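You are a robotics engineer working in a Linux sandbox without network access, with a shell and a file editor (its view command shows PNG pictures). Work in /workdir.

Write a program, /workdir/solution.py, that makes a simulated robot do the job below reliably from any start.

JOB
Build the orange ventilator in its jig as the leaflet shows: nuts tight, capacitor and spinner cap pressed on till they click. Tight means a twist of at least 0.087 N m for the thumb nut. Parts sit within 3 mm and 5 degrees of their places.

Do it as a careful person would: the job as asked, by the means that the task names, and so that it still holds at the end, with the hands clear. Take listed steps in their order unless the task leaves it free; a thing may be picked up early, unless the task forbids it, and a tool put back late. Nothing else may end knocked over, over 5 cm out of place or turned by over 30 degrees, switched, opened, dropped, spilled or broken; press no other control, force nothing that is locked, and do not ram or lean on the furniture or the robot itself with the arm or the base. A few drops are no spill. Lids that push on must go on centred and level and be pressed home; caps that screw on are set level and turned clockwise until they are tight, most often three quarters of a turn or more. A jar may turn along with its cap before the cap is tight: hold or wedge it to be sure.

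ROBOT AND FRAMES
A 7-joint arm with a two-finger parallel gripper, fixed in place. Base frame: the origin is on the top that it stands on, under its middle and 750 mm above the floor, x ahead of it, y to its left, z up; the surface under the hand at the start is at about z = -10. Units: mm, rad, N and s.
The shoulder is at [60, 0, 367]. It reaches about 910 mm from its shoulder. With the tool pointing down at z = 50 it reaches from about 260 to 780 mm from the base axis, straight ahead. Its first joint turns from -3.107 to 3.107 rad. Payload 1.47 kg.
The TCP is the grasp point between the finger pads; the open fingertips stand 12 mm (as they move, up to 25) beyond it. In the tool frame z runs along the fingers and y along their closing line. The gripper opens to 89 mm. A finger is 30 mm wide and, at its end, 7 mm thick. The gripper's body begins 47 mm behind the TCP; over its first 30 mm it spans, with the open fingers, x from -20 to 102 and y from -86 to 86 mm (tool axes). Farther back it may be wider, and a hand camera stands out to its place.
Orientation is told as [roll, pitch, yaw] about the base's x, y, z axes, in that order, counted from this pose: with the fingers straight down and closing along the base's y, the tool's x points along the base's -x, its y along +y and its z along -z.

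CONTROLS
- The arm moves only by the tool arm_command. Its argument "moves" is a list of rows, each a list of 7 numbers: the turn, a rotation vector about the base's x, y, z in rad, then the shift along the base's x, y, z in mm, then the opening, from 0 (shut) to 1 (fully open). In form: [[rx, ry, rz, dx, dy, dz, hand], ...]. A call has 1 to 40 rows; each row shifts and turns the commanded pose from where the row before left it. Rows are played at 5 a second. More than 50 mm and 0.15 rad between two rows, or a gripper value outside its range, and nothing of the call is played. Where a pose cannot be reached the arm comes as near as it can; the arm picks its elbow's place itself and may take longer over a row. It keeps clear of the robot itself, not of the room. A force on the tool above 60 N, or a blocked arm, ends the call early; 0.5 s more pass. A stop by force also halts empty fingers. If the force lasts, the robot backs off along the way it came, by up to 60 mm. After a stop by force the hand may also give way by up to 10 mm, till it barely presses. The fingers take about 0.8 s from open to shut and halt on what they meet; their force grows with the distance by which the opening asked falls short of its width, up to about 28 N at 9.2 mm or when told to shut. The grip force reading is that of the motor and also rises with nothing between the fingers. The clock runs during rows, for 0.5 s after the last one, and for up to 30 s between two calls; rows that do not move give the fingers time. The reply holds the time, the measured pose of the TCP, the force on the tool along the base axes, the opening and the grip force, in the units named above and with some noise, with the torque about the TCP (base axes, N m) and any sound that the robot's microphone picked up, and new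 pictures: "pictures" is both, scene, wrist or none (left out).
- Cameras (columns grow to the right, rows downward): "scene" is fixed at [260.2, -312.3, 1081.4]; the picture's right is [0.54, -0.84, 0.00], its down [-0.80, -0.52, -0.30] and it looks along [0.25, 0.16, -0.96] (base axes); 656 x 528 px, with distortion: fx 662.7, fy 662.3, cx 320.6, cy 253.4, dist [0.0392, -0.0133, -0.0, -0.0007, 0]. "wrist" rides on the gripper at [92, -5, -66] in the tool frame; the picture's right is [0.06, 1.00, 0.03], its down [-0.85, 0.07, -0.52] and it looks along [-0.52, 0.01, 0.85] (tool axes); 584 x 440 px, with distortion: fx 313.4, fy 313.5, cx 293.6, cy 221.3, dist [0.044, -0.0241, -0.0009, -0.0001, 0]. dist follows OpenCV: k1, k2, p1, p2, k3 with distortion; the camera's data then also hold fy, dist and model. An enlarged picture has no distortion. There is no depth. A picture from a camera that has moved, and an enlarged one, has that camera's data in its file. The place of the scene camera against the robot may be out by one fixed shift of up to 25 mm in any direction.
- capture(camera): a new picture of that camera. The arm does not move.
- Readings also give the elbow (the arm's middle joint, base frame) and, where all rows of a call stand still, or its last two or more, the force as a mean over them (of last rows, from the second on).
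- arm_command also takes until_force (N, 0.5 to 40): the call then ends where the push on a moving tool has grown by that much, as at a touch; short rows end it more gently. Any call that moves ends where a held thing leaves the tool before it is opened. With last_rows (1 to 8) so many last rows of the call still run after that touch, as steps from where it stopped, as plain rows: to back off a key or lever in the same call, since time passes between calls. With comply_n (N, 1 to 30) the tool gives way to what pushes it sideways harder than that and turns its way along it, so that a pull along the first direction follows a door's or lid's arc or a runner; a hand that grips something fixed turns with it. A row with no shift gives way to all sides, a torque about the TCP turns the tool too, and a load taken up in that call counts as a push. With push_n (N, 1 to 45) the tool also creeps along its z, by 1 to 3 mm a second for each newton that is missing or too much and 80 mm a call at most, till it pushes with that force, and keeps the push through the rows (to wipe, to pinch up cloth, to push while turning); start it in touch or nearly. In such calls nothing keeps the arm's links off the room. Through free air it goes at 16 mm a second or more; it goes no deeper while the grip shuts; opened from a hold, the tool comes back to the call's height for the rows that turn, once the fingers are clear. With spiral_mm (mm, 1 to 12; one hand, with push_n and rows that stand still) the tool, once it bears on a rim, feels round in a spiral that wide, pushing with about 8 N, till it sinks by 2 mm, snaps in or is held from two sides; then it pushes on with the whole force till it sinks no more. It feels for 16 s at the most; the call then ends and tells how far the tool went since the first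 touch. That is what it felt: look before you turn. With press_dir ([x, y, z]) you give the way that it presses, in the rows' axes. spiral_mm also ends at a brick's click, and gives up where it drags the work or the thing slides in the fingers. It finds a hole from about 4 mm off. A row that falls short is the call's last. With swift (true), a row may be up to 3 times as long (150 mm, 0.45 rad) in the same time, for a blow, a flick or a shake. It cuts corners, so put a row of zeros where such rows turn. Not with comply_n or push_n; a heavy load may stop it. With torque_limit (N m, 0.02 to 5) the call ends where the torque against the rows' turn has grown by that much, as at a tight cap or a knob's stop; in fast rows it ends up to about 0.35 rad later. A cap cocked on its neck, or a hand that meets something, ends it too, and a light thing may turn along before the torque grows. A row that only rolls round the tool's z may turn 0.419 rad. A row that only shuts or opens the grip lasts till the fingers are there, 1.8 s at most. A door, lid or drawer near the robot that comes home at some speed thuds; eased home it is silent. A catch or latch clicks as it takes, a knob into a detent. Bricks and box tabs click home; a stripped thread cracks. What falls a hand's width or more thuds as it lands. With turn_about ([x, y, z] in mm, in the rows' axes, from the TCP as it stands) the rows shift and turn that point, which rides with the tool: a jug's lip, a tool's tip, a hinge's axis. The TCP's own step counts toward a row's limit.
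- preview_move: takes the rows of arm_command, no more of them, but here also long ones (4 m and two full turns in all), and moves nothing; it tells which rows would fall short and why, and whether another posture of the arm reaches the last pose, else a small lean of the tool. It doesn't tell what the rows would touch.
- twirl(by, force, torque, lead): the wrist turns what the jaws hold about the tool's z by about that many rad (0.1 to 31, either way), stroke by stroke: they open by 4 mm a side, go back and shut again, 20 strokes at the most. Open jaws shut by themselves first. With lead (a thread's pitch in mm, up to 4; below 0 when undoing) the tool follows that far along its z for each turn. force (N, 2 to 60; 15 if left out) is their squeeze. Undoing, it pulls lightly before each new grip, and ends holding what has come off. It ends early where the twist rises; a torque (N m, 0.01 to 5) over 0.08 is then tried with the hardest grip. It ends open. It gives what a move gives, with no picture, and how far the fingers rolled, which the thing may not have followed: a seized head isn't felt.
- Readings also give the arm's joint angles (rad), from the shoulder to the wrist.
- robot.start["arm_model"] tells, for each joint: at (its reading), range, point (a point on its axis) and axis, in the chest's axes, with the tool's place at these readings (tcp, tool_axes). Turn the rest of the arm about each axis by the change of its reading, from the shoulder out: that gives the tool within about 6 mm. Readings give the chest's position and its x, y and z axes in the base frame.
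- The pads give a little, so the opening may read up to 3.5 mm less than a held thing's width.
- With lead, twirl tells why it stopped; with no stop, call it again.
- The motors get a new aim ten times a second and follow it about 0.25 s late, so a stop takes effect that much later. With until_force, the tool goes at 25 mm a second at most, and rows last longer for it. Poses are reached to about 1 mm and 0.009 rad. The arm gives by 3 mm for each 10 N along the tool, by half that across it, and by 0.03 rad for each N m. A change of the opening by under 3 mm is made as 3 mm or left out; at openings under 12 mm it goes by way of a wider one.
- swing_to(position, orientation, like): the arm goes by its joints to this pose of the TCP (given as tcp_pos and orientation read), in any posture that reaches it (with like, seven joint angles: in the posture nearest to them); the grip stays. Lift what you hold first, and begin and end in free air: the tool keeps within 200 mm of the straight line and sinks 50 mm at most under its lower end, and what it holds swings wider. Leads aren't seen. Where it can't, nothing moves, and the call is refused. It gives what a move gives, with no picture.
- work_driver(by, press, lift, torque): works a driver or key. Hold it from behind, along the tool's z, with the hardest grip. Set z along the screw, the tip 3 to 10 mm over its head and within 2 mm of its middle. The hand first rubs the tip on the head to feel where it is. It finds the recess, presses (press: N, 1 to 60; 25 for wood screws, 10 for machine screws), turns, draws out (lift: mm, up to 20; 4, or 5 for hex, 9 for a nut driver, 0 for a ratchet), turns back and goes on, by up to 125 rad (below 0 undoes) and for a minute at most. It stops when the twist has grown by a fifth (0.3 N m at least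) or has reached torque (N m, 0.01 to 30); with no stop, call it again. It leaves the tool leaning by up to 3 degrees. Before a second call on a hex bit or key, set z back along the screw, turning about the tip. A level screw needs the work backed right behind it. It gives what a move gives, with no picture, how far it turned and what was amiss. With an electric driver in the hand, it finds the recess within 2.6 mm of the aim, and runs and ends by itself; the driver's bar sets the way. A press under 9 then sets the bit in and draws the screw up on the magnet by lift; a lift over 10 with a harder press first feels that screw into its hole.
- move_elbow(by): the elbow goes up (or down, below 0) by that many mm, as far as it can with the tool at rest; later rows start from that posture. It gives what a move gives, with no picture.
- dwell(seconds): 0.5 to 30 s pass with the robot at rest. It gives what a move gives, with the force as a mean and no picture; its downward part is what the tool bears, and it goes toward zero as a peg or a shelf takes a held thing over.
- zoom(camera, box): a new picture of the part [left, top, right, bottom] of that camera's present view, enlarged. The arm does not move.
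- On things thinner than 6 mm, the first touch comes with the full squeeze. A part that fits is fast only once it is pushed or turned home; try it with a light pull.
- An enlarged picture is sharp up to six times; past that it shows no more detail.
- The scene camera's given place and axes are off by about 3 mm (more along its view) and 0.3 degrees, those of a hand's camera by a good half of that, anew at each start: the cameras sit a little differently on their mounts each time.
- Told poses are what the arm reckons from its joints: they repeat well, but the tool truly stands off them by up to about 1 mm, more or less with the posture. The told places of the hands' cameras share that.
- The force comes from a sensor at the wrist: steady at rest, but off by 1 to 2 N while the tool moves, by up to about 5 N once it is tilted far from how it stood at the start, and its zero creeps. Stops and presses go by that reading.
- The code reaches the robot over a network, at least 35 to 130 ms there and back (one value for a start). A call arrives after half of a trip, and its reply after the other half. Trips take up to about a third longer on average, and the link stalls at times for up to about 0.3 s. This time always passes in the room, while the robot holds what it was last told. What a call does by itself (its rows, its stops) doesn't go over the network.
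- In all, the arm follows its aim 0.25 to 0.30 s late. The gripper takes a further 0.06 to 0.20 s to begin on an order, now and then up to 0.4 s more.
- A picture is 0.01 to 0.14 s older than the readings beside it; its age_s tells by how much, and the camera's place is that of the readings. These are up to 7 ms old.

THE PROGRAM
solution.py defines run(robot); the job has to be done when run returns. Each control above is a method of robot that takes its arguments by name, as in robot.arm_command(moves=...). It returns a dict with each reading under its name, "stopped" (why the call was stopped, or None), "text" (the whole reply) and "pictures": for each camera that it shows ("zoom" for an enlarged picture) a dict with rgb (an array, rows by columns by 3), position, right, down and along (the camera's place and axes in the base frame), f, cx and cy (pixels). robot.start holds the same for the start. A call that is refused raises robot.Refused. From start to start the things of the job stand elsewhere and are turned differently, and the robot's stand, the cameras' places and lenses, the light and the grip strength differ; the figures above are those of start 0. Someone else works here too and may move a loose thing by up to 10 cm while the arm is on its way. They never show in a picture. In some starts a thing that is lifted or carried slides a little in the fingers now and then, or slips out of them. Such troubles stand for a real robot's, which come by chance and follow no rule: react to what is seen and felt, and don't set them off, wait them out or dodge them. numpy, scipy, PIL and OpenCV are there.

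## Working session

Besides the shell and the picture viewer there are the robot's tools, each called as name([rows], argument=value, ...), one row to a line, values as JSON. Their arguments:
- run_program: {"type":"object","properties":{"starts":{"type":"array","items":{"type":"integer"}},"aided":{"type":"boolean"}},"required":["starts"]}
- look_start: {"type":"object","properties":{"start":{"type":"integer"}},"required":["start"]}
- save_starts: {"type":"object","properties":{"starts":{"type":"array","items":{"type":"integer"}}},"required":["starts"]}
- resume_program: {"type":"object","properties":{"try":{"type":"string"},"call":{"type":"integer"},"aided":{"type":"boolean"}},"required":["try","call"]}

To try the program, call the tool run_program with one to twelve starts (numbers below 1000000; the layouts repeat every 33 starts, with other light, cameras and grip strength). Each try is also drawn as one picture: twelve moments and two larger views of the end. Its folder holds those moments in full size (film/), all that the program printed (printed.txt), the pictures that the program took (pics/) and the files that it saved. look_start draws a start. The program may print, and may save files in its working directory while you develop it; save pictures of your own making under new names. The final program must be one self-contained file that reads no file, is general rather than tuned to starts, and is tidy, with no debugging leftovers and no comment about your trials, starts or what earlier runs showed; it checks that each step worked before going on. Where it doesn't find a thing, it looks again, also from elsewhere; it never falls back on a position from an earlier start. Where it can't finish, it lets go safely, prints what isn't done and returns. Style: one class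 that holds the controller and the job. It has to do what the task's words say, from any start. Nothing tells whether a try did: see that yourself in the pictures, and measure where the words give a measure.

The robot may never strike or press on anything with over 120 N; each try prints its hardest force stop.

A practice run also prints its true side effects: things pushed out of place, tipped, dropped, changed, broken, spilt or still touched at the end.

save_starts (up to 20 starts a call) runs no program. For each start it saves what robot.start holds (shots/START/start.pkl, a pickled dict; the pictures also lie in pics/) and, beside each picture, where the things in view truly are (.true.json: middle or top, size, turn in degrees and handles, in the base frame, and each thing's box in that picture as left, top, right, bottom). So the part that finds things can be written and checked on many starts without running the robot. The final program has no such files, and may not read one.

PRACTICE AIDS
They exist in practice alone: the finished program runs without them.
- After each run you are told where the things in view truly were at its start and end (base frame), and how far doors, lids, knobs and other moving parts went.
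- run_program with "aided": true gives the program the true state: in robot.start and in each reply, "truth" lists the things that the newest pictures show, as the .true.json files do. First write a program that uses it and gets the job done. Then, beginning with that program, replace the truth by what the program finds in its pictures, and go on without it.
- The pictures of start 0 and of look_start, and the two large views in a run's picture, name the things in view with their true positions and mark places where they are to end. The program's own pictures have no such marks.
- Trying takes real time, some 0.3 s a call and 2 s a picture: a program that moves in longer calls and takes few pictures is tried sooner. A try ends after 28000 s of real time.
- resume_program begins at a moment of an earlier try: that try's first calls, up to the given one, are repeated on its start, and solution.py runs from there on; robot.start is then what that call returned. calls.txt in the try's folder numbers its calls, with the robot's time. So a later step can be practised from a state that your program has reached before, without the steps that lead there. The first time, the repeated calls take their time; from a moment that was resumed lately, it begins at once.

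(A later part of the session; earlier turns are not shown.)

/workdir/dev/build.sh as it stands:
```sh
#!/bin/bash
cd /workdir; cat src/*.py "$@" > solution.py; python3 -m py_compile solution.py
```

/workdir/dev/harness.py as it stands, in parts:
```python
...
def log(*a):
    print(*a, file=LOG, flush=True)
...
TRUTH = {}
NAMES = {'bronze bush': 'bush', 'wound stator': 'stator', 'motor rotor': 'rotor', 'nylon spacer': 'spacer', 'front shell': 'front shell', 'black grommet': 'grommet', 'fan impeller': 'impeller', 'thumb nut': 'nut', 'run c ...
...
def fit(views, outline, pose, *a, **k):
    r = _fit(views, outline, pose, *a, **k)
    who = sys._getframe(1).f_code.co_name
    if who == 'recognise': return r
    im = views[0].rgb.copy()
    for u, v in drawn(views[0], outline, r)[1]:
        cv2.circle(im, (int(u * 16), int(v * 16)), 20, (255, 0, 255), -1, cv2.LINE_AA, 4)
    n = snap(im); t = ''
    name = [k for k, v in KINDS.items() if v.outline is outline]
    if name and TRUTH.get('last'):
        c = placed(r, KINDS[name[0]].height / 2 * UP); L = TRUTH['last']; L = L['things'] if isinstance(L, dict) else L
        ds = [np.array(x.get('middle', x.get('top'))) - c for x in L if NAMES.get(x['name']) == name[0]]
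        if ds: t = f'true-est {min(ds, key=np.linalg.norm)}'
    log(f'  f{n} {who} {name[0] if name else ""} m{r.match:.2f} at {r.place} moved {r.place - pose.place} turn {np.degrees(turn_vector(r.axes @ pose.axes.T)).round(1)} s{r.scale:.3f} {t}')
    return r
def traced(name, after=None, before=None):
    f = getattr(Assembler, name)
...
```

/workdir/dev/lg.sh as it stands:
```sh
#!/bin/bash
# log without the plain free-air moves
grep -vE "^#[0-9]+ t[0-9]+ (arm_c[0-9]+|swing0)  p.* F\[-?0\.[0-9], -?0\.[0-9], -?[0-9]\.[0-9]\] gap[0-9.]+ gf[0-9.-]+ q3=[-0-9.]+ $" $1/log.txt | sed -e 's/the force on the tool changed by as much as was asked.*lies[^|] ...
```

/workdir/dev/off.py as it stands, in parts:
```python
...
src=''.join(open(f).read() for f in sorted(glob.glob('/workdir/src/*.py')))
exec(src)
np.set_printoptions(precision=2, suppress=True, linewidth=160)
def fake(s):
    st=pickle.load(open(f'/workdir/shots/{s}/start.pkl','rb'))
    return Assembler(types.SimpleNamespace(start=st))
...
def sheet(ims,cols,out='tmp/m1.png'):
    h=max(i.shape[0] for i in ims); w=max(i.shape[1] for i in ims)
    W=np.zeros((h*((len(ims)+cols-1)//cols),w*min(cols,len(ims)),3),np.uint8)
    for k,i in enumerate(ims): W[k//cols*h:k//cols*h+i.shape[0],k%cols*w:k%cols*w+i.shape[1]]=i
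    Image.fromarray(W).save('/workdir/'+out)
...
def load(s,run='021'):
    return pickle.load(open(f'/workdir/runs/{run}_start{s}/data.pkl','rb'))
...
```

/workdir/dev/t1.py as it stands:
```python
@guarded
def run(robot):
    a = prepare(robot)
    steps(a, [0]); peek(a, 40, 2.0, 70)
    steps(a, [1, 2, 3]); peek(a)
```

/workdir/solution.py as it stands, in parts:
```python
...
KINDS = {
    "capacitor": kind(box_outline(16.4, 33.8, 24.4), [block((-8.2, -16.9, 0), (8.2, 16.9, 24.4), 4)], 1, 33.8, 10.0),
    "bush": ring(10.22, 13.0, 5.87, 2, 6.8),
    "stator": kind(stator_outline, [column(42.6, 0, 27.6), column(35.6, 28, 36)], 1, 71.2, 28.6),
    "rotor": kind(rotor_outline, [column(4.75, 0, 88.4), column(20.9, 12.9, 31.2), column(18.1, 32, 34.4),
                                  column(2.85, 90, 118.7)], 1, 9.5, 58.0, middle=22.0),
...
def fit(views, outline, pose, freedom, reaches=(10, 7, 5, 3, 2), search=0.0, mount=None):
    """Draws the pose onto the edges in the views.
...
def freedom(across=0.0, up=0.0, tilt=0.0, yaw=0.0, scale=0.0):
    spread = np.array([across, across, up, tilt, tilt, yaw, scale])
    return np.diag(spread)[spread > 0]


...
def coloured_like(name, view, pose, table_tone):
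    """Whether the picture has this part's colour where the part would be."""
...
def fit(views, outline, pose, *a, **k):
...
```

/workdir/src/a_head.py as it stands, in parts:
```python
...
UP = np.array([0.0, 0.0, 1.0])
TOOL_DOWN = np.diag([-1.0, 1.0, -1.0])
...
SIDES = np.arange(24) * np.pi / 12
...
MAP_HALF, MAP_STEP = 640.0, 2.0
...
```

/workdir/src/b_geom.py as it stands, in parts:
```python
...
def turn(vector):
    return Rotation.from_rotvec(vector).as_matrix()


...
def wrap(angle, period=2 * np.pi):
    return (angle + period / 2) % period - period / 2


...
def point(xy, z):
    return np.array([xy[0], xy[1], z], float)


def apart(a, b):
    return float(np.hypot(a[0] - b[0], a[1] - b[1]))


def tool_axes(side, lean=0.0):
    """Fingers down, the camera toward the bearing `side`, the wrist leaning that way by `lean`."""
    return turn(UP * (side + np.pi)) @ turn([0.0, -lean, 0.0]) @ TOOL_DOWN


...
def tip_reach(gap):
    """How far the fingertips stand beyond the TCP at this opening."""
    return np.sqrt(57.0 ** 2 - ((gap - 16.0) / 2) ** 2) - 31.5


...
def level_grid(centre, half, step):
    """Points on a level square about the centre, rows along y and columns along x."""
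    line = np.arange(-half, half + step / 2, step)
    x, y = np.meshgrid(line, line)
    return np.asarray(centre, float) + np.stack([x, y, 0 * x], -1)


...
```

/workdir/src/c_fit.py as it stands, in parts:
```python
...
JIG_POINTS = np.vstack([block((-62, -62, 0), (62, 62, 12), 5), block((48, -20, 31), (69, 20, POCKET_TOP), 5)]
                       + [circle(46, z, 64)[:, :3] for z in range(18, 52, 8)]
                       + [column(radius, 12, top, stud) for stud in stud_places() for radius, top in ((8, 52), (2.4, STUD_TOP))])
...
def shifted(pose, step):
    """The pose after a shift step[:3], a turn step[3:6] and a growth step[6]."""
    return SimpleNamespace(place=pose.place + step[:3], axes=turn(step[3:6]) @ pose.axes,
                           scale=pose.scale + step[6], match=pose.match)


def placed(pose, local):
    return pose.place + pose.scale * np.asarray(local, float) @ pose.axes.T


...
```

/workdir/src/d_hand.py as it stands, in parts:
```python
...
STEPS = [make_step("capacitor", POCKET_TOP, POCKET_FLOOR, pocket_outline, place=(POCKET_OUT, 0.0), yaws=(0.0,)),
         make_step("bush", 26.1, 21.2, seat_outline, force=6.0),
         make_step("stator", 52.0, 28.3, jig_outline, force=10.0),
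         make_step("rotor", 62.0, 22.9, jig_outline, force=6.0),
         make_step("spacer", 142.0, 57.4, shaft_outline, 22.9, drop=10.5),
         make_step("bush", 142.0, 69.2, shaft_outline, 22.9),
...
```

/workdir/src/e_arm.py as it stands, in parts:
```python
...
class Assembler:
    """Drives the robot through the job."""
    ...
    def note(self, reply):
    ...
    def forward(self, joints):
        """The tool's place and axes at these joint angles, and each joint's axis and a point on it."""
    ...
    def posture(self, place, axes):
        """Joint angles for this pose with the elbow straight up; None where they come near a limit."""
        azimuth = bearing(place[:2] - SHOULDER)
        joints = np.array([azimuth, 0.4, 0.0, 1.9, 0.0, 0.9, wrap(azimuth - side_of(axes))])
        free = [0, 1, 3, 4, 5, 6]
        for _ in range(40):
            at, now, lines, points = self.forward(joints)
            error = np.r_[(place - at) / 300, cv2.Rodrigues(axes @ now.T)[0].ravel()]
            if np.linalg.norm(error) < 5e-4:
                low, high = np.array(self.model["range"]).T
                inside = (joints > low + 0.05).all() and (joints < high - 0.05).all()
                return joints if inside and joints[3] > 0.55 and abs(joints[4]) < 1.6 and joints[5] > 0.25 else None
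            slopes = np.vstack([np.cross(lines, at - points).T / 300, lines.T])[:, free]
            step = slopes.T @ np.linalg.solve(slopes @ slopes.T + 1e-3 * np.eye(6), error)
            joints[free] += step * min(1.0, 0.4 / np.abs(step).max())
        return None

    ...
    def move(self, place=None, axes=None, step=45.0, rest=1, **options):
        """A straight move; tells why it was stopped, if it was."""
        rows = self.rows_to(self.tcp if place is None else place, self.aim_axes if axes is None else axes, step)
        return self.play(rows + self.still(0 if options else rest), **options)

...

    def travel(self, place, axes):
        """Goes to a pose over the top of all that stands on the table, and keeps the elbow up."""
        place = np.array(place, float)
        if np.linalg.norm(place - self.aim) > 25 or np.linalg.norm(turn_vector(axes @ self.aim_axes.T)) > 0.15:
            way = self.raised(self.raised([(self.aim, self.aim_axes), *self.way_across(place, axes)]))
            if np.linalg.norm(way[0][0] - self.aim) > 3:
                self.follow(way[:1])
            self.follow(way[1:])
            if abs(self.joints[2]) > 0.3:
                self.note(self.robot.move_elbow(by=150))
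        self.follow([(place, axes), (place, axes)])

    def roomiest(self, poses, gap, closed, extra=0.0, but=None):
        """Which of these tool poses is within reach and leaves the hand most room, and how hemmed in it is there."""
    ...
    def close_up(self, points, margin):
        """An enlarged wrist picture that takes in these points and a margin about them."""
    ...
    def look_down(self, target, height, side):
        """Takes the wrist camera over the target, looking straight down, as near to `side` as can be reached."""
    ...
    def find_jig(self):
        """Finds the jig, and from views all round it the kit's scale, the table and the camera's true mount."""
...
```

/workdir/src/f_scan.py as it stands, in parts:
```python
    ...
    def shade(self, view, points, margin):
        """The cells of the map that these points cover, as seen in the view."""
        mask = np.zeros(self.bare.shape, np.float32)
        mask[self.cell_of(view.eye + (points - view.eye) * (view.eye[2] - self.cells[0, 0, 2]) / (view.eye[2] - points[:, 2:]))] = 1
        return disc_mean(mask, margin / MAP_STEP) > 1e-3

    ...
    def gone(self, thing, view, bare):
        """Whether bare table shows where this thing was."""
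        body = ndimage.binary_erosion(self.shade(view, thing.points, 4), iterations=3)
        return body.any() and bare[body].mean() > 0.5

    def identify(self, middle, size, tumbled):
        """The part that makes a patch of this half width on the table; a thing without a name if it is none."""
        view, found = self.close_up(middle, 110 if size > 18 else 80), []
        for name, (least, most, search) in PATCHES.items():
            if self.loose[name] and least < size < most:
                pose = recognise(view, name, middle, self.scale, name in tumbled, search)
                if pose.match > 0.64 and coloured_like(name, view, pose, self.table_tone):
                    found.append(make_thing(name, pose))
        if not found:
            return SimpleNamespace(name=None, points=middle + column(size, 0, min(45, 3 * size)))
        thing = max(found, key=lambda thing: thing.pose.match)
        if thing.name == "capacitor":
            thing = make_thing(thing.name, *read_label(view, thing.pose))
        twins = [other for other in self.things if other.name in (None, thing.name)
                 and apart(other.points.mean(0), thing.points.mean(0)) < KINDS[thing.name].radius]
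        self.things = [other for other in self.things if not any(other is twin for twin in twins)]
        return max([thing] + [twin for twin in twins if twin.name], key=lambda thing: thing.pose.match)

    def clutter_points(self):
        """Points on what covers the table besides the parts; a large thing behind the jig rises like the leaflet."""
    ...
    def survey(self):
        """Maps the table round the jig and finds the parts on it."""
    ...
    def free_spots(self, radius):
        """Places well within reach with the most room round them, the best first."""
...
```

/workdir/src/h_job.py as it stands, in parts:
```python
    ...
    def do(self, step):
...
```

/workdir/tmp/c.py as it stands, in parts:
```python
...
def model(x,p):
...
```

run_program(starts=[0], aided=true)

```text
start 0: the program ran to its end; ended at 70 s after 59 calls; force stops 0; side effects: none; picture: runs/023_start0/film.png
truly, at the start (base frame, mm): bronze bush middle [294.0, 6.0, -3.0], turned 50.0 degrees; bronze bush middle [681.0, -26.0, -3.0], turned 5.0 degrees; wound stator middle [475.0, 120.0, 8.0], turned 86.0 degrees; motor rotor middle [261.0, -202.0, 50.0], turned -95.0 degrees; nylon spacer middle [652.0, -394.0, -4.0], turned 11.0 degrees; front shell middle [354.0, 224.0, 13.0], turned -21.0 degrees; black grommet middle [579.0, -163.0, -5.0], turned -67.0 degrees; black grommet middle [545.0, -299.0, -5.0], turned -1.0 degrees; black grommet middle [354.0, 6.0, -5.0], turned 175.0 degrees; black grommet middle [722.0, -329.0, -5.0], turned -127.0 degrees; fan impeller middle [719.0, -179.0, 1.0], turned 163.0 degrees; thumb nut middle [532.0, -201.0, -4.0], turned 122.0 degrees; thumb nut middle [426.0, 39.0, -4.0], turned 177.0 degrees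; thumb nut middle [644.0, -461.0, -4.0], turned -41.0 degrees; thumb nut middle [388.0, -72.0, -4.0], turned 114.0 degrees; run capacitor middle [396.0, -21.0, -1.0], turned -69.0 degrees
truly, at the end (base frame, mm): bronze bush middle [294.0, 6.0, -3.0], turned 50.0 degrees; bronze bush middle [681.0, -26.0, -3.0], turned 5.0 degrees; wound stator middle [475.0, 120.0, 8.0], turned 86.0 degrees; motor rotor middle [261.0, -202.0, 50.0], turned -95.0 degrees; nylon spacer middle [652.0, -394.0, -4.0], turned 11.0 degrees; front shell middle [354.0, 224.0, 13.0], turned -21.0 degrees; black grommet middle [579.0, -163.0, -5.0], turned -67.0 degrees; black grommet middle [545.0, -299.0, -5.0], turned -1.0 degrees; black grommet middle [354.0, 6.0, -5.0], turned 175.0 degrees; black grommet middle [722.0, -329.0, -5.0], turned -127.0 degrees; fan impeller middle [719.0, -179.0, 1.0], turned 163.0 degrees; thumb nut middle [532.0, -201.0, -4.0], turned 122.0 degrees; thumb nut middle [426.0, 39.0, -4.0], turned 177.0 degrees; thumb nut middle [644.0, -461.0, -4.0], turned -41.0 degrees; thumb nut middle [388.0, -72.0, -4.0], turned 114.0 degrees; run capacitor middle [396.0, -21.0, -1.0], turned -69.0 degrees
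ble); save_state(a, 0); return a
                                                                                ~~~~~~~~~^^^^^^^^^^^^^^
  File "solution.py", line 1368, in attempt
    return action(*arguments)
  File "solution.py", line 1435, in g
    r = f(self, *a, **k)
  File "solution.py", line 1118, in feel_table
    place, axes = poses[self.roomiest(poses, 20, 20)[0]]
                  ~~~~~^^^^^^^^^^^^^^^^^^^^^^^^^^^^^^^^^
TypeError: list indices must be integers or slices, not NoneType
```

```bash
cd /workdir && dev/lg.sh runs/023_start0 400 | grep -v "^ *File\|^    " | head -40; python3 - <<'EOF'
exec(open('/workdir/dev/off.py').read())
a=fake(0); d=load(0)
a.jig=d['jig']; a.table=a.jig.place[2]; a.scale=a.jig.scale; a.bare=d['bare']; a.seen=d['seen']
a.cells=a.jig.place+level_grid(6*UP,MAP_HALF,MAP_STEP)@a.jig.axes.T
a.built=[placed(a.jig,JIG_POINTS)]; a.clutter=a.clutter_points()
print(a.free_spots(20))
poses = [(spot + tip_reach(20) * UP, tool_axes(side)) for spot in a.free_spots(20)[:2] for side in SIDES[::3]]
print(a.roomiest(poses,20,20))
EOF
```

```text
#3 t15 move_0 {'by': 150} p[502.0, -139.2, 254.0] e[-0.1,-0.1,-0.1] r[2,0,-1] F[-0.3, 0.0, -0.1] gap89.0 gf0.0 q3=-0.4 out of reach, approached as far as the arm can: row 1
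  f1 sight_jig  m1.00 at [515.2  -89.38  -6.3 ] moved [-0.03  0.1  -0.3 ] turn [0. 0. 0.] s0.990 
  f2 sight_jig  m0.99 at [515.27 -89.56  -6.65] moved [ 0.06 -0.18 -0.36] turn [0.  0.  0.9] s0.996 
#17 t33 move_0 {'by': 150} p[473.0, -169.3, 253.9] e[0.1,0.3,-0.1] r[-1,5,3] F[0.3, 0.0, 0.1] gap89.0 gf0.0 q3=-0.3 out of reach, approached as far as the arm can: row 1
  f3 find_jig  m0.88 at [515.73 -91.5   -8.17] moved [ 0.47 -1.94 -1.51] turn [0.  0.  0.2] s1.007 
#26 t48 move_0 {'by': 150} p[463.2, -156.6, 367.5] e[-0.1,0.1,0.8] r[-1,-3,-1] F[-0.1, 0.1, -0.1] gap89.0 gf0.0 q3=-0.4 out of reach, approached as far as the arm can: row 1
  id size 50 at [346.75 237.42] -> front shell 0.82
  id size 43 at [473.47 130.12] -> stator 0.91
  id size 37 at [ 866.89 -235.89] -> None 0.00
  id size 35 at [ 667.51 -180.47] -> impeller 0.85
  id size 29 at [351.89 109.96] -> None 0.00
  id size 18 at [ 251.99 -205.13] -> rotor 0.80
  id size 13 at [ 752.71 -364.77] -> None 0.00
  id size 13 at [ 489.84 -247.89] -> cap 0.88
  id size 12 at [392.94 -20.76] -> capacitor 0.88
  id size 11 at [680.6  -24.03] -> bush 0.87
  id size 11 at [290.28   8.06] -> bush 0.87
  id size 9 at [385.56 -71.33] -> nut 0.90
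  id size 9 at [424.72  40.97] -> nut 0.92
  id size 7 at [ 641.78 -457.74] -> nut 0.89
  id size 5 at [ 717.25 -325.9 ] -> grommet 0.87
  id size 5 at [ 528.75 -199.62] -> spacer 0.65
  id size 5 at [353.06   6.26] -> grommet 0.87
  id size 5 at [ 652.02 -394.06] -> spacer 0.79
  id size 5 at [ 543.38 -296.19] -> grommet 0.89
  id size 5 at [ 577.31 -161.7 ] -> grommet 0.90
#50 t59 move_0 {'by': 150} p[691.0, -338.9, 369.4] e[-0.1,0.5,-0.4] r[-5,-4,-4] F[0.2, -0.2, -0.2] gap89.0 gf0.0 q3=-0.0 out of reach, approached as far as the arm can: row 1
  id size 8 at [ 789.07 -412.07] -> None 0.00
  id size 27 at [ 75.24 381.82] -> None 0.00
  id size 25 at [ 27.54 322.65] -> None 0.00
  id size 25 at [115.41 431.64] -> None 0.00
  things front shell(352,224) stator(473,119) None(867,-236) impeller(719,-185) None(352,110) rotor(259,-202) None(753,-365) cap(490,-249) bush(679,-26) bush(293,5) nut(387,-72) nut(425,38) nut(642,-461) grommet(720,-329) spacer(531,-201) grommet(353,6) spacer(651,-394) grommet(544,-299) grommet(578,-163) None(789,-412) None(75,382) None(28,323) None(115,432)
Traceback (most recent call last):
TypeError: list indices must be integers or slices, not NoneType

[array([ 360.36, -292.47,   -8.12]), array([ 400.67, -338.02,   -8.12]), array([ 452.31, -369.59,   -8.12]), array([ 377.15, -208.24,   -8.12]), array([213.2 , 326.33,  -8.12]), array([ 299.43, -294.57,   -8.12])]
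(np.int64(15), np.float64(1.5181494292327816e-07))
```

```bash
cd /workdir && ls runs/023_start0/pics | head -12 | tr '\n' ' '; cat > dev/replay.py <<'EOF'
exec(open('/workdir/dev/off.py').read())
class Replay:
    """ideal arm + the recorded pictures of a run, in order"""
    class Refused(Exception): pass
    def __init__(s, run, start):
        s.start = pickle.load(open(f'/workdir/shots/{start}/start.pkl','rb'))
        s.files = sorted([g for g in glob.glob(f'/workdir/runs/{run}/pics/*.json') if 'true' not in g], key=lambda g:int(os.path.basename(g).split('_')[0]))
        s.files = [f for f in s.files if not os.path.basename(f).startswith('000')]
        s.r = dict(s.start); s.a = Assembler(types.SimpleNamespace(start=s.start)); s.p, s.R = s.a.tcp, s.a.axes
    def pic(s, key):
        f = s.files.pop(0); d = json.load(open(f)); d['rgb'] = np.array(Image.open(f[:-5]+'.png').convert('RGB')); s.last = f
        return {'pictures': {key: d}}
    def capture(s, camera): return s.pic(camera)
    def zoom(s, camera, box): return s.pic('zoom')
    def arm_command(s, moves, **k):
        for m in moves:
            s.p = s.p + m[3:6]; s.R = turn(m[:3]) @ s.R; s.r['finger_gap'] = m[6]*89
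        q = s.a.posture(s.p, s.R)
        s.r.update({'tcp_pos': s.p.tolist(), 'orientation': Rotation.from_matrix(s.R @ TOOL_DOWN).as_euler('xyz').tolist(), 'stopped': None})
        if q is not None: s.r['joint angles'] = q
        return dict(s.r)
    def swing_to(s, **k): return dict(s.r)
    move_elbow = swing_to
EOF
python3 - <<'EOF'
exec(open('/workdir/dev/replay.py').read())
r=Replay('023_start0',0); a=Assembler(r); a.find_jig()
G=Assembler.gone; V=[]
def gone(self,t,view,bare):
    g=G(self,t,view,bare)
    if g: print('gone',t.name,t.points.mean(0),r.last); V.append((view,t,bare))
    return g
Assembler.gone=gone
I=Assembler.identify; Z=[]
def ident(self,m,size,tu):
    t=I(self,m,size,tu)
    if apart(m,(529,-200))<9 or apart(m,(393,-21))<9: Z.append(r.last); print(t.name, t.points.mean(0), getattr(t,'sure',0))
    return t
Assembler.identify=ident
a.survey(); print(a.free_spots(20), a.bare.mean(), len(a.clutter))
ims=[cv2.resize(np.array(Image.open(f[:-5]+'.png').convert('RGB')),(400,400)) for f in Z]
ims.append(cv2.resize(np.uint8(np.dstack([a.bare,a.bare,a.seen])*255),(400,400)))
sheet(ims,4)
EOF
```

```text
000_scene.json 000_scene.png 000_wrist.json 000_wrist.png 007_wrist.json 007_wrist.png 008_zoom.json 008_zoom.png 013_zoom.json 013_zoom.png 018_zoom.json 018_zoom.png capacitor [394.32 -21.28   0.09] True
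spacer [ 530.75 -201.02   -1.29] True
gone capacitor [394.32 -21.28   0.09] /workdir/runs/023_start0/pics/066_wrist.json
[array([214.96, 325.69,  -8.17]), array([ 364.75, -288.33,   -8.17]), array([ 434.76, -357.63,   -8.17]), array([ 381.61, -206.87,   -8.17]), array([268.79, 354.22,  -8.17]), array([217.06, 385.65,  -8.17])] 0.3850336228737761 19524
```

View /workdir/tmp/m1.png

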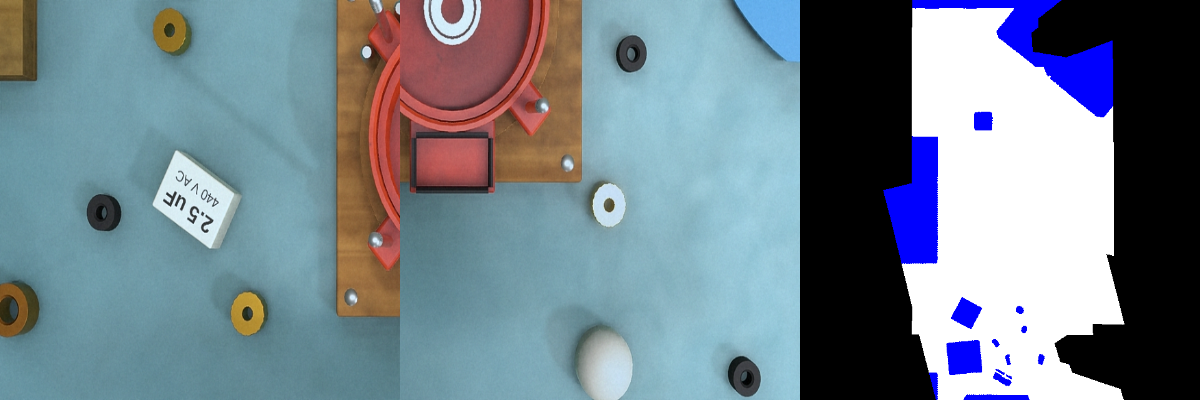

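```bash
cd /workdir && python3 - <<'EOF'
p='src/f_scan.py'; s=open(p).read()
s=s.replace('''        """Whether bare table shows where this thing was."""
        body = ndimage.binary_erosion(self.shade(view, thing.points, 4), iterations=3)
        return body.any() and bare[body].mean() > 0.5
''','''        """Whether bare table shows where this thing was, and a closer look does not show its outline either."""
        body = ndimage.binary_erosion(self.shade(view, thing.points, 4), iterations=3)
        if not body.any() or bare[body].mean() < 0.5:
            return False
        if thing.name is None:
            return True
        outline = KINDS[thing.name].outline
        return fit([self.close_up(thing.points, 50)], outline, thing.pose, freedom(across=2), (5, 3, 2), search=5).match < 0.5
''')
s=s.replace('''                if pose.match > 0.64 and coloured_like(name, view, pose, self.table_tone):
''','''                pose.match -= 0.0 if coloured_like(name, view, pose, self.table_tone) else 0.15
                if pose.match > 0.64:
''')
open(p,'w').write(s)
p='src/e_arm.py'; s=open(p).read()
s=s.replace('''            if abs(self.joints[2]) > 0.3:
                self.note(self.robot.move_elbow(by=150))
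''','''            self.raise_elbow()
''')
s=s.replace('''    def travel(self, place, axes):
        """Goes to a pose over the top of all that stands on the table, and keeps the elbow up."""
''','''    def raise_elbow(self):
        """Takes the elbow back to straight up where it has drifted aside."""
        joints = self.posture(self.aim, self.aim_axes)
        if abs(self.joints[2]) > 0.3 and joints is not None:
            stray = np.linalg.norm(self.forward((joints + self.joints) / 2)[0] - self.forward(joints)[0])
            if stray > 10:
                self.move(self.aim + min(stray, 60) * UP)
            angles = Rotation.from_matrix(self.aim_axes @ TOOL_DOWN).as_euler("xyz")
            try:
                self.note(self.robot.swing_to(position=self.aim.tolist(), orientation=angles.tolist(), like=joints.tolist()))
            except self.robot.Refused:
                self.note(self.robot.move_elbow(by=150))

    def travel(self, place, axes):
        """Goes to a pose over the top of all that stands on the table."""
''')
open(p,'w').write(s)
EOF
grep -E "^#(5[0-9]) " runs/023_start0/log.txt | tail -3 | cut -c1-200; python3 - <<'EOF'
exec(open('/workdir/dev/replay.py').read())
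r=Replay('023_start0',0); a=Assembler(r); a.find_jig()
Assembler.gone=lambda *a:False
a.survey(); print([(t.name,round(t.pose.match,2)) for t in a.things if t.name])
poses = [(spot + tip_reach(20) * UP, tool_axes(side)) for spot in a.free_spots(20)[:2] for side in SIDES[::3]]
print(a.roomiest(poses,20,20))
EOF
grep -n "roomiest" solution.py
```

```text
#51 t61 arm_c2  p[691.0, -338.7, 364.8] e[0.1,0.2,-2.2] r[-5,-4,-4] F[0.1, -0.3, 0.3] gap89.0 gf0.2 q3=-0.0 
#54 t67 arm_c15  p[227.0, 32.9, 367.0] e[-1.0,0.3,-0.0] r[-2,-5,-5] F[0.0, -0.3, 0.0] gap89.0 gf0.0 q3=-0.1 
#55 t68 arm_c2  p[228.4, 32.6, 365.7] e[0.4,-0.0,-1.3] r[-2,-5,-5] F[0.1, -0.2, 0.1] gap89.0 gf0.1 q3=-0.1 
[('front shell', 0.82), ('stator', 0.91), ('impeller', 0.85), ('rotor', 0.8), ('cap', 0.88), ('capacitor', 0.88), ('bush', 0.87), ('bush', 0.87), ('nut', 0.9), ('nut', 0.92), ('nut', 0.89), ('grommet', 0.87), ('nut', 0.75), ('grommet', 0.87), ('spacer', 0.79), ('grommet', 0.89), ('grommet', 0.9)]
(None, inf)
908:    def roomiest(self, poses, gap, closed, extra=0.0, but=None):
1118:        place, axes = poses[self.roomiest(poses, 20, 20)[0]]
1146:            index, cost = self.roomiest([self.grasp_pose(thing.pose, way) for way in alike],
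1244:            index, cost = self.roomiest([self.tool_for(pose) for pose in poses], self.gap + 8, self.gap, extra)
1286:        index = self.roomiest([self.tool_for(self.seated(step, end, yaw)) for yaw in yaws], self.gap + 8, self.gap)[0]
1330:        axes = poses[self.roomiest(poses, 0, 0)[0]][1]
```

```bash
cd /workdir && python3 - <<'EOF'
exec(open('/workdir/dev/replay.py').read())
r=Replay('023_start0',0); a=Assembler(r); a.find_jig()
Assembler.gone=lambda *a:False
a.survey(); S=a.free_spots(20); print(S, a.table, a.tcp)
for s in S[:2]: print([a.posture(s+25*UP,tool_axes(k)) is not None for k in SIDES[::3]])
print(a.clutter[:,2].max(), [ (t.points.mean(0), np.ptp(t.points,axis=0)) for t in a.things if not t.name])
EOF
```

```text
[array([214.96, 325.69,  -8.17]), array([ 364.75, -288.33,   -8.17]), array([ 434.76, -357.63,   -8.17]), array([ 381.61, -206.87,   -8.17]), array([268.79, 354.22,  -8.17]), array([217.06, 385.65,  -8.17])] -8.167249833709498 [228.01  32.63 367.05]
[False, False, False, False, False, False, False, False]
[False, False, False, False, False, False, False, False]
271.8327501662905 [(array([ 866.89, -235.89,   22.01]), array([73.31, 73.34, 45.  ])), (array([351.89, 109.96,  20.8 ]), array([58.74, 58.74, 45.  ])), (array([ 752.71, -364.77,   14.14]), array([25.63, 25.71, 38.7 ])), (array([ 789.07, -412.07,    6.26]), array([16.25, 16.25, 25.24])), (array([ 75.24, 381.82,  20.36]), array([54.73, 54.77, 45.  ])), (array([ 27.54, 322.65,  20.07]), array([50.64, 50.82, 45.  ])), (array([115.41, 431.64,  20.07]), array([50.64, 50.82, 45.  ]))]
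```

```bash
cd /workdir && python3 - <<'EOF'
src=open('/workdir/dev/off.py').read().replace("exec(src)","exec(src.replace('joints[5] > 0.25','True').replace('abs(joints[4]) < 1.6','True'))")
exec(src)
a=fake(0); print(np.array(a.model['point']), np.array(a.model['axis']), a.model['tcp'], a.model['range'])
for r in (180,220,260,300,360,450,550,650,700):
    print(r, a.posture(point((60+r,0),20),tool_axes(0)), a.posture(point((60+r,0),20),tool_axes(0,.45)), a.posture(point((60+r,0),20),tool_axes(1.57,-.6)))
EOF
```

```text
[[  60.     0.     0. ]
 [  60.     0.     0. ]
 [  59.5    1.   293. ]
 [  82.5  -46.2  293.2]
 [ 219.3 -327.5  133.8]
 [ 219.3 -327.5  133.8]
 [ 252.5 -395.7   36.6]] [[ 0.    0.    1.  ]
 [ 0.9   0.45  0.  ]
 [-0.    0.    1.  ]
 [ 0.9   0.44  0.  ]
 [ 0.34 -0.69 -0.64]
 [ 0.9   0.44 -0.  ]
 [-0.    0.   -1.  ]] [252.2, -395.4, -113.2] [[-3.05433, 3.05433], [-2.02458, 2.05949], [-3.05433, 3.05433], [-0.05236, 3.15905], [-3.05433, 3.05433], [-1.65806, 3.10669], [-3.05433, 3.05433]]
180 None [-0.    0.37  0.    2.81 -0.    0.41 -0.  ] None
220 [-0.    0.39  0.    3.02 -0.   -0.27 -0.  ] [-0.    0.41  0.    2.68 -0.    0.49 -0.  ] None
260 [-0.    0.4   0.    2.9  -0.   -0.16  0.  ] [-0.    0.47  0.    2.55 -0.    0.58 -0.  ] None
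300 [-0.    0.42  0.    2.78 -0.   -0.06  0.  ] [-0.    0.52  0.    2.41 -0.    0.66 -0.  ] [-0.26  0.5   0.    2.54  1.17  0.63 -2.98]
360 [-0.    0.48  0.    2.59  0.    0.07 -0.  ] [-0.    0.62  0.    2.19 -0.    0.78 -0.  ] [-0.23  0.57  0.    2.37  1.09  0.67 -2.83]
450 [-0.    0.61  0.    2.27  0.    0.26 -0.  ] [-0.    0.81  0.    1.8  -0.    0.98 -0.  ] [-0.2   0.71  0.    2.08  0.96  0.74 -2.62]
550 [-0.    0.8   0.    1.86  0.    0.48 -0.  ] [-0.    1.1   0.    1.22 -0.    1.27 -0.  ] [-0.18  0.9   0.    1.69  0.82  0.86 -2.4 ]
650 [-0.    1.07  0.    1.32  0.    0.76 -0.  ] None [-0.18  1.2   0.    1.12  0.69  1.06 -2.17]
700 [-0.    1.3   0.    0.86  0.    0.98 -0.  ] None None
```

```bash
cd /workdir && python3 - <<'EOF'
p='src/e_arm.py'; s=open(p).read()
s=s.replace("return joints if inside and joints[3] > 0.55 and abs(joints[4]) < 1.6 and joints[5] > 0.25 else None",
"return joints if inside and joints[3] > 0.55 and abs(joints[4]) < (1.6 if joints[5] > 0.25 else 0.6) else None")
open(p,'w').write(s)
EOF
dev/build.sh dev/harness.py dev/t1.py
cat > dev/dry.py <<'EOF'
# dry run: ideal arm, survey from recorded pictures, then fits that always agree -> catches Python errors
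exec(open('/workdir/dev/replay.py').read())
r=Replay('023_start0',0); a=Assembler(r); a.find_jig()
Assembler.gone=lambda *a:False
a.survey()
last=r.last
r.pic=lambda key: {'pictures':{key:dict(json.load(open(last)),rgb=np.zeros((440,584,3),np.uint8))}}
def fit(views,outline,pose,*x,**k):
    p=shifted(pose,np.zeros(7)); p.match=.9; return p
def read_label(v,p): return p,True
Assembler.scan=lambda s,t,h,*x,**k: s.look_down(t,h,0)
AC=r.arm_command
def ac(moves,**k):
    out=AC(moves); out['text']='heard: snap'
    if moves[-1][6]==0 and W: out['finger_gap']=W[0]
    assert all(np.linalg.norm(m[3:6])<=50 and np.linalg.norm(m[:3])<=.15 for m in moves)
    return out
r.arm_command=ac; W=[]
r.twirl=lambda **k: dict(r.r,text='rose to the torque')
BG=Assembler.best_grip
def bg(s,t):
    w,c=BG(s,t)
    if w and any(t is x for x in s.things): W[:]=[w.width*s.scale]; print('  grip',t.name,round(np.degrees(wrap(w.offset))),round(w.lean,2),w.pitch,round(c,2))
    return w,c
Assembler.best_grip=bg
for st in STEPS: a.do(st)
EOF
python3 dev/dry.py
```

```text
  grip capacitor -90 0.0 -1.5707963267948963 0.62
  grip capacitor -90 -0.96 0.0 0.01
  grip capacitor -90 0.0 None 0.0
  grip bush -105 0.0 None 0.02
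  grip stator -90 0.0 None 0.0
  grip rotor -135 0.0 None 0.0
  grip spacer -120 0.0 None 0.0
  grip bush -90 0.0 None 0.0
  grip front shell -45 0.0 None 0.0
  grip grommet -135 0.0 None 0.19
  grip grommet -120 0.0 None 0.0
  grip grommet -120 -0.25 -0.0 0.68
  grip grommet -90 0.0 None 0.0
  grip grommet 165 0.0 None 0.0
  grip nut -90 0.0 None 0.0
  grip nut -150 0.0 None 0.01
  grip nut -135 -0.25 -0.0 0.68
  grip nut -165 0.25 -0.0 0.76
  grip nut -135 0.0 None 0.0
  grip nut -135 0.0 None 0.0
  grip impeller -157 -0.65 None 0.0
  grip cap -165 0.0 None 0.01
```

run_program(starts=[0], aided=true)

```text
start 0: the program ran to its end; ended at 64 s after 56 calls; force stops 0; side effects: none; picture: runs/024_start0/film.png
truly, at the start (base frame, mm): bronze bush middle [294.0, 6.0, -3.0], turned 50.0 degrees; bronze bush middle [681.0, -26.0, -3.0], turned 5.0 degrees; wound stator middle [475.0, 120.0, 8.0], turned 86.0 degrees; motor rotor middle [261.0, -202.0, 50.0], turned -95.0 degrees; nylon spacer middle [652.0, -394.0, -4.0], turned 11.0 degrees; front shell middle [354.0, 224.0, 13.0], turned -21.0 degrees; black grommet middle [579.0, -163.0, -5.0], turned -67.0 degrees; black grommet middle [545.0, -299.0, -5.0], turned -1.0 degrees; black grommet middle [354.0, 6.0, -5.0], turned 175.0 degrees; black grommet middle [722.0, -329.0, -5.0], turned -127.0 degrees; fan impeller middle [719.0, -179.0, 1.0], turned 163.0 degrees; thumb nut middle [532.0, -201.0, -4.0], turned 122.0 degrees; thumb nut middle [426.0, 39.0, -4.0], turned 177.0 degrees; thumb nut middle [644.0, -461.0, -4.0], turned -41.0 degrees; thumb nut middle [388.0, -72.0, -4.0], turned 114.0 degrees; run capacitor middle [396.0, -21.0, -1.0], turned -69.0 degrees
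truly, at the end (base frame, mm): bronze bush middle [294.0, 6.0, -3.0], turned 50.0 degrees; bronze bush middle [681.0, -26.0, -3.0], turned 5.0 degrees; wound stator middle [475.0, 120.0, 8.0], turned 86.0 degrees; motor rotor middle [261.0, -202.0, 50.0], turned -95.0 degrees; nylon spacer middle [652.0, -394.0, -4.0], turned 11.0 degrees; front shell middle [354.0, 224.0, 13.0], turned -21.0 degrees; black grommet middle [579.0, -163.0, -5.0], turned -67.0 degrees; black grommet middle [545.0, -299.0, -5.0], turned -1.0 degrees; black grommet middle [354.0, 6.0, -5.0], turned 175.0 degrees; black grommet middle [722.0, -329.0, -5.0], turned -127.0 degrees; fan impeller middle [719.0, -179.0, 1.0], turned 163.0 degrees; thumb nut middle [532.0, -201.0, -4.0], turned 122.0 degrees; thumb nut middle [426.0, 39.0, -4.0], turned 177.0 degrees; thumb nut middle [644.0, -461.0, -4.0], turned -41.0 degrees; thumb nut middle [388.0, -72.0, -4.0], turned 114.0 degrees; run capacitor middle [396.0, -21.0, -1.0], turned -69.0 degrees
e
    return fit([self.close_up(thing.points, 50)], outline, thing.pose, freedom(across=2), (5, 3, 2), search=5).match < 0.5
           ~~~^^^^^^^^^^^^^^^^^^^^^^^^^^^^^^^^^^^^^^^^^^^^^^^^^^^^^^^^^^^^^^^^^^^^^^^^^^^^^^^^^^^^^^^^^^^^^^^^
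  File "solution.py", line 1445, in fit
    ds = [np.array(x.get('middle', x.get('top'))) - c for x in L if NAMES.get(x['name']) == name[0]]
          ~~~~~~~~~~~~~~~~~~~~~~~~~~~~~~~~~~~~~~~~^~~
TypeError: unsupported operand type(s) for -: 'NoneType' and 'float'
```

```bash
cd /workdir && python3 -c "
import json; print(json.load(open('shots/0/pics/000_scene.true.json'))['things'][3]); d=json.load(open('shots/0/pics/000_scene.true.json')); print({k:v for k,v in d.items() if k!='things'})"; ls runs/024_start0/pics | grep -c true
```

```text
{'name': 'motor rotor', 'centre': [261.0, -202.0, 50.0], 'size': [42.0, 42.0, 120.0], 'yaw': -95.0, 'tilt': 0, 'foot_top_z': [-10.0, 110.0], 'box': [249, 408, 277, 436]}
{'time_s': 0.0}
0
```

```bash
cd /workdir && python3 - <<'EOF'
p='dev/harness.py'; s=open(p).read()
a=s.index("    if name and TRUTH.get('last'):"); b=s.index("    log(f'  f{n} {who}")
s=s[:a]+'''    try:
        c = placed(r, KINDS[name[0]].height / 2 * UP); L = TRUTH['last']; L = L['things'] if isinstance(L, dict) else L
        x = min([x for x in L if NAMES.get(x['name']) == name[0]], key=lambda x: np.linalg.norm(x['centre'] - c))
        t = f"true-est {(x['centre'] - c).round(1)} tilt {x['tilt']} foot {x['foot_top_z'][0]}"
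    except Exception: pass
'''+s[b:]
open(p,'w').write(s)
EOF
dev/build.sh dev/harness.py dev/t1.py
```

```text
(no output)
```

run_program(starts=[0], aided=true)

```text
start 0: the program ran to its end; ended at 358 s after 248 calls; force stops 0; side effects: none; picture: runs/025_start0/film.png
truly, at the start (base frame, mm): bronze bush middle [294.0, 6.0, -3.0], turned 50.0 degrees; bronze bush middle [681.0, -26.0, -3.0], turned 5.0 degrees; wound stator middle [475.0, 120.0, 8.0], turned 86.0 degrees; motor rotor middle [261.0, -202.0, 50.0], turned -95.0 degrees; nylon spacer middle [652.0, -394.0, -4.0], turned 11.0 degrees; front shell middle [354.0, 224.0, 13.0], turned -21.0 degrees; black grommet middle [579.0, -163.0, -5.0], turned -67.0 degrees; black grommet middle [545.0, -299.0, -5.0], turned -1.0 degrees; black grommet middle [354.0, 6.0, -5.0], turned 175.0 degrees; black grommet middle [722.0, -329.0, -5.0], turned -127.0 degrees; fan impeller middle [719.0, -179.0, 1.0], turned 163.0 degrees; thumb nut middle [532.0, -201.0, -4.0], turned 122.0 degrees; thumb nut middle [426.0, 39.0, -4.0], turned 177.0 degrees; thumb nut middle [644.0, -461.0, -4.0], turned -41.0 degrees; thumb nut middle [388.0, -72.0, -4.0], turned 114.0 degrees; run capacitor middle [396.0, -21.0, -1.0], turned -69.0 degrees
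truly, at the end (base frame, mm): bronze bush middle [294.0, 6.0, -3.0], turned 50.0 degrees; wound stator middle [518.0, -92.0, 37.0], turned 137.0 degrees; motor rotor middle [518.0, -92.0, 73.0], turned -59.0 degrees; nylon spacer middle [652.0, -394.0, -4.0], turned 11.0 degrees; black grommet middle [579.0, -163.0, -5.0], turned -67.0 degrees; black grommet middle [545.0, -299.0, -5.0], turned -1.0 degrees; black grommet middle [354.0, 6.0, -5.0], turned 175.0 degrees; black grommet middle [722.0, -329.0, -5.0], turned -127.0 degrees; fan impeller middle [719.0, -179.0, 1.0], turned 163.0 degrees; thumb nut middle [532.0, -201.0, -4.0], turned 122.0 degrees; thumb nut middle [644.0, -461.0, -4.0], turned -41.0 degrees; thumb nut middle [388.0, -72.0, -4.0], turned 114.0 degrees; run capacitor middle [482.0, -138.0, 36.0], turned -38.0 degrees; spinner cap middle [491.0, -249.0, 1.0], turned 2.0 degrees; rear shell middle [512.0, -100.0, 48.0], turned -38.0 degrees; leaflet middle [701.0, 137.0, 118.0], turned -39.0 degrees
```

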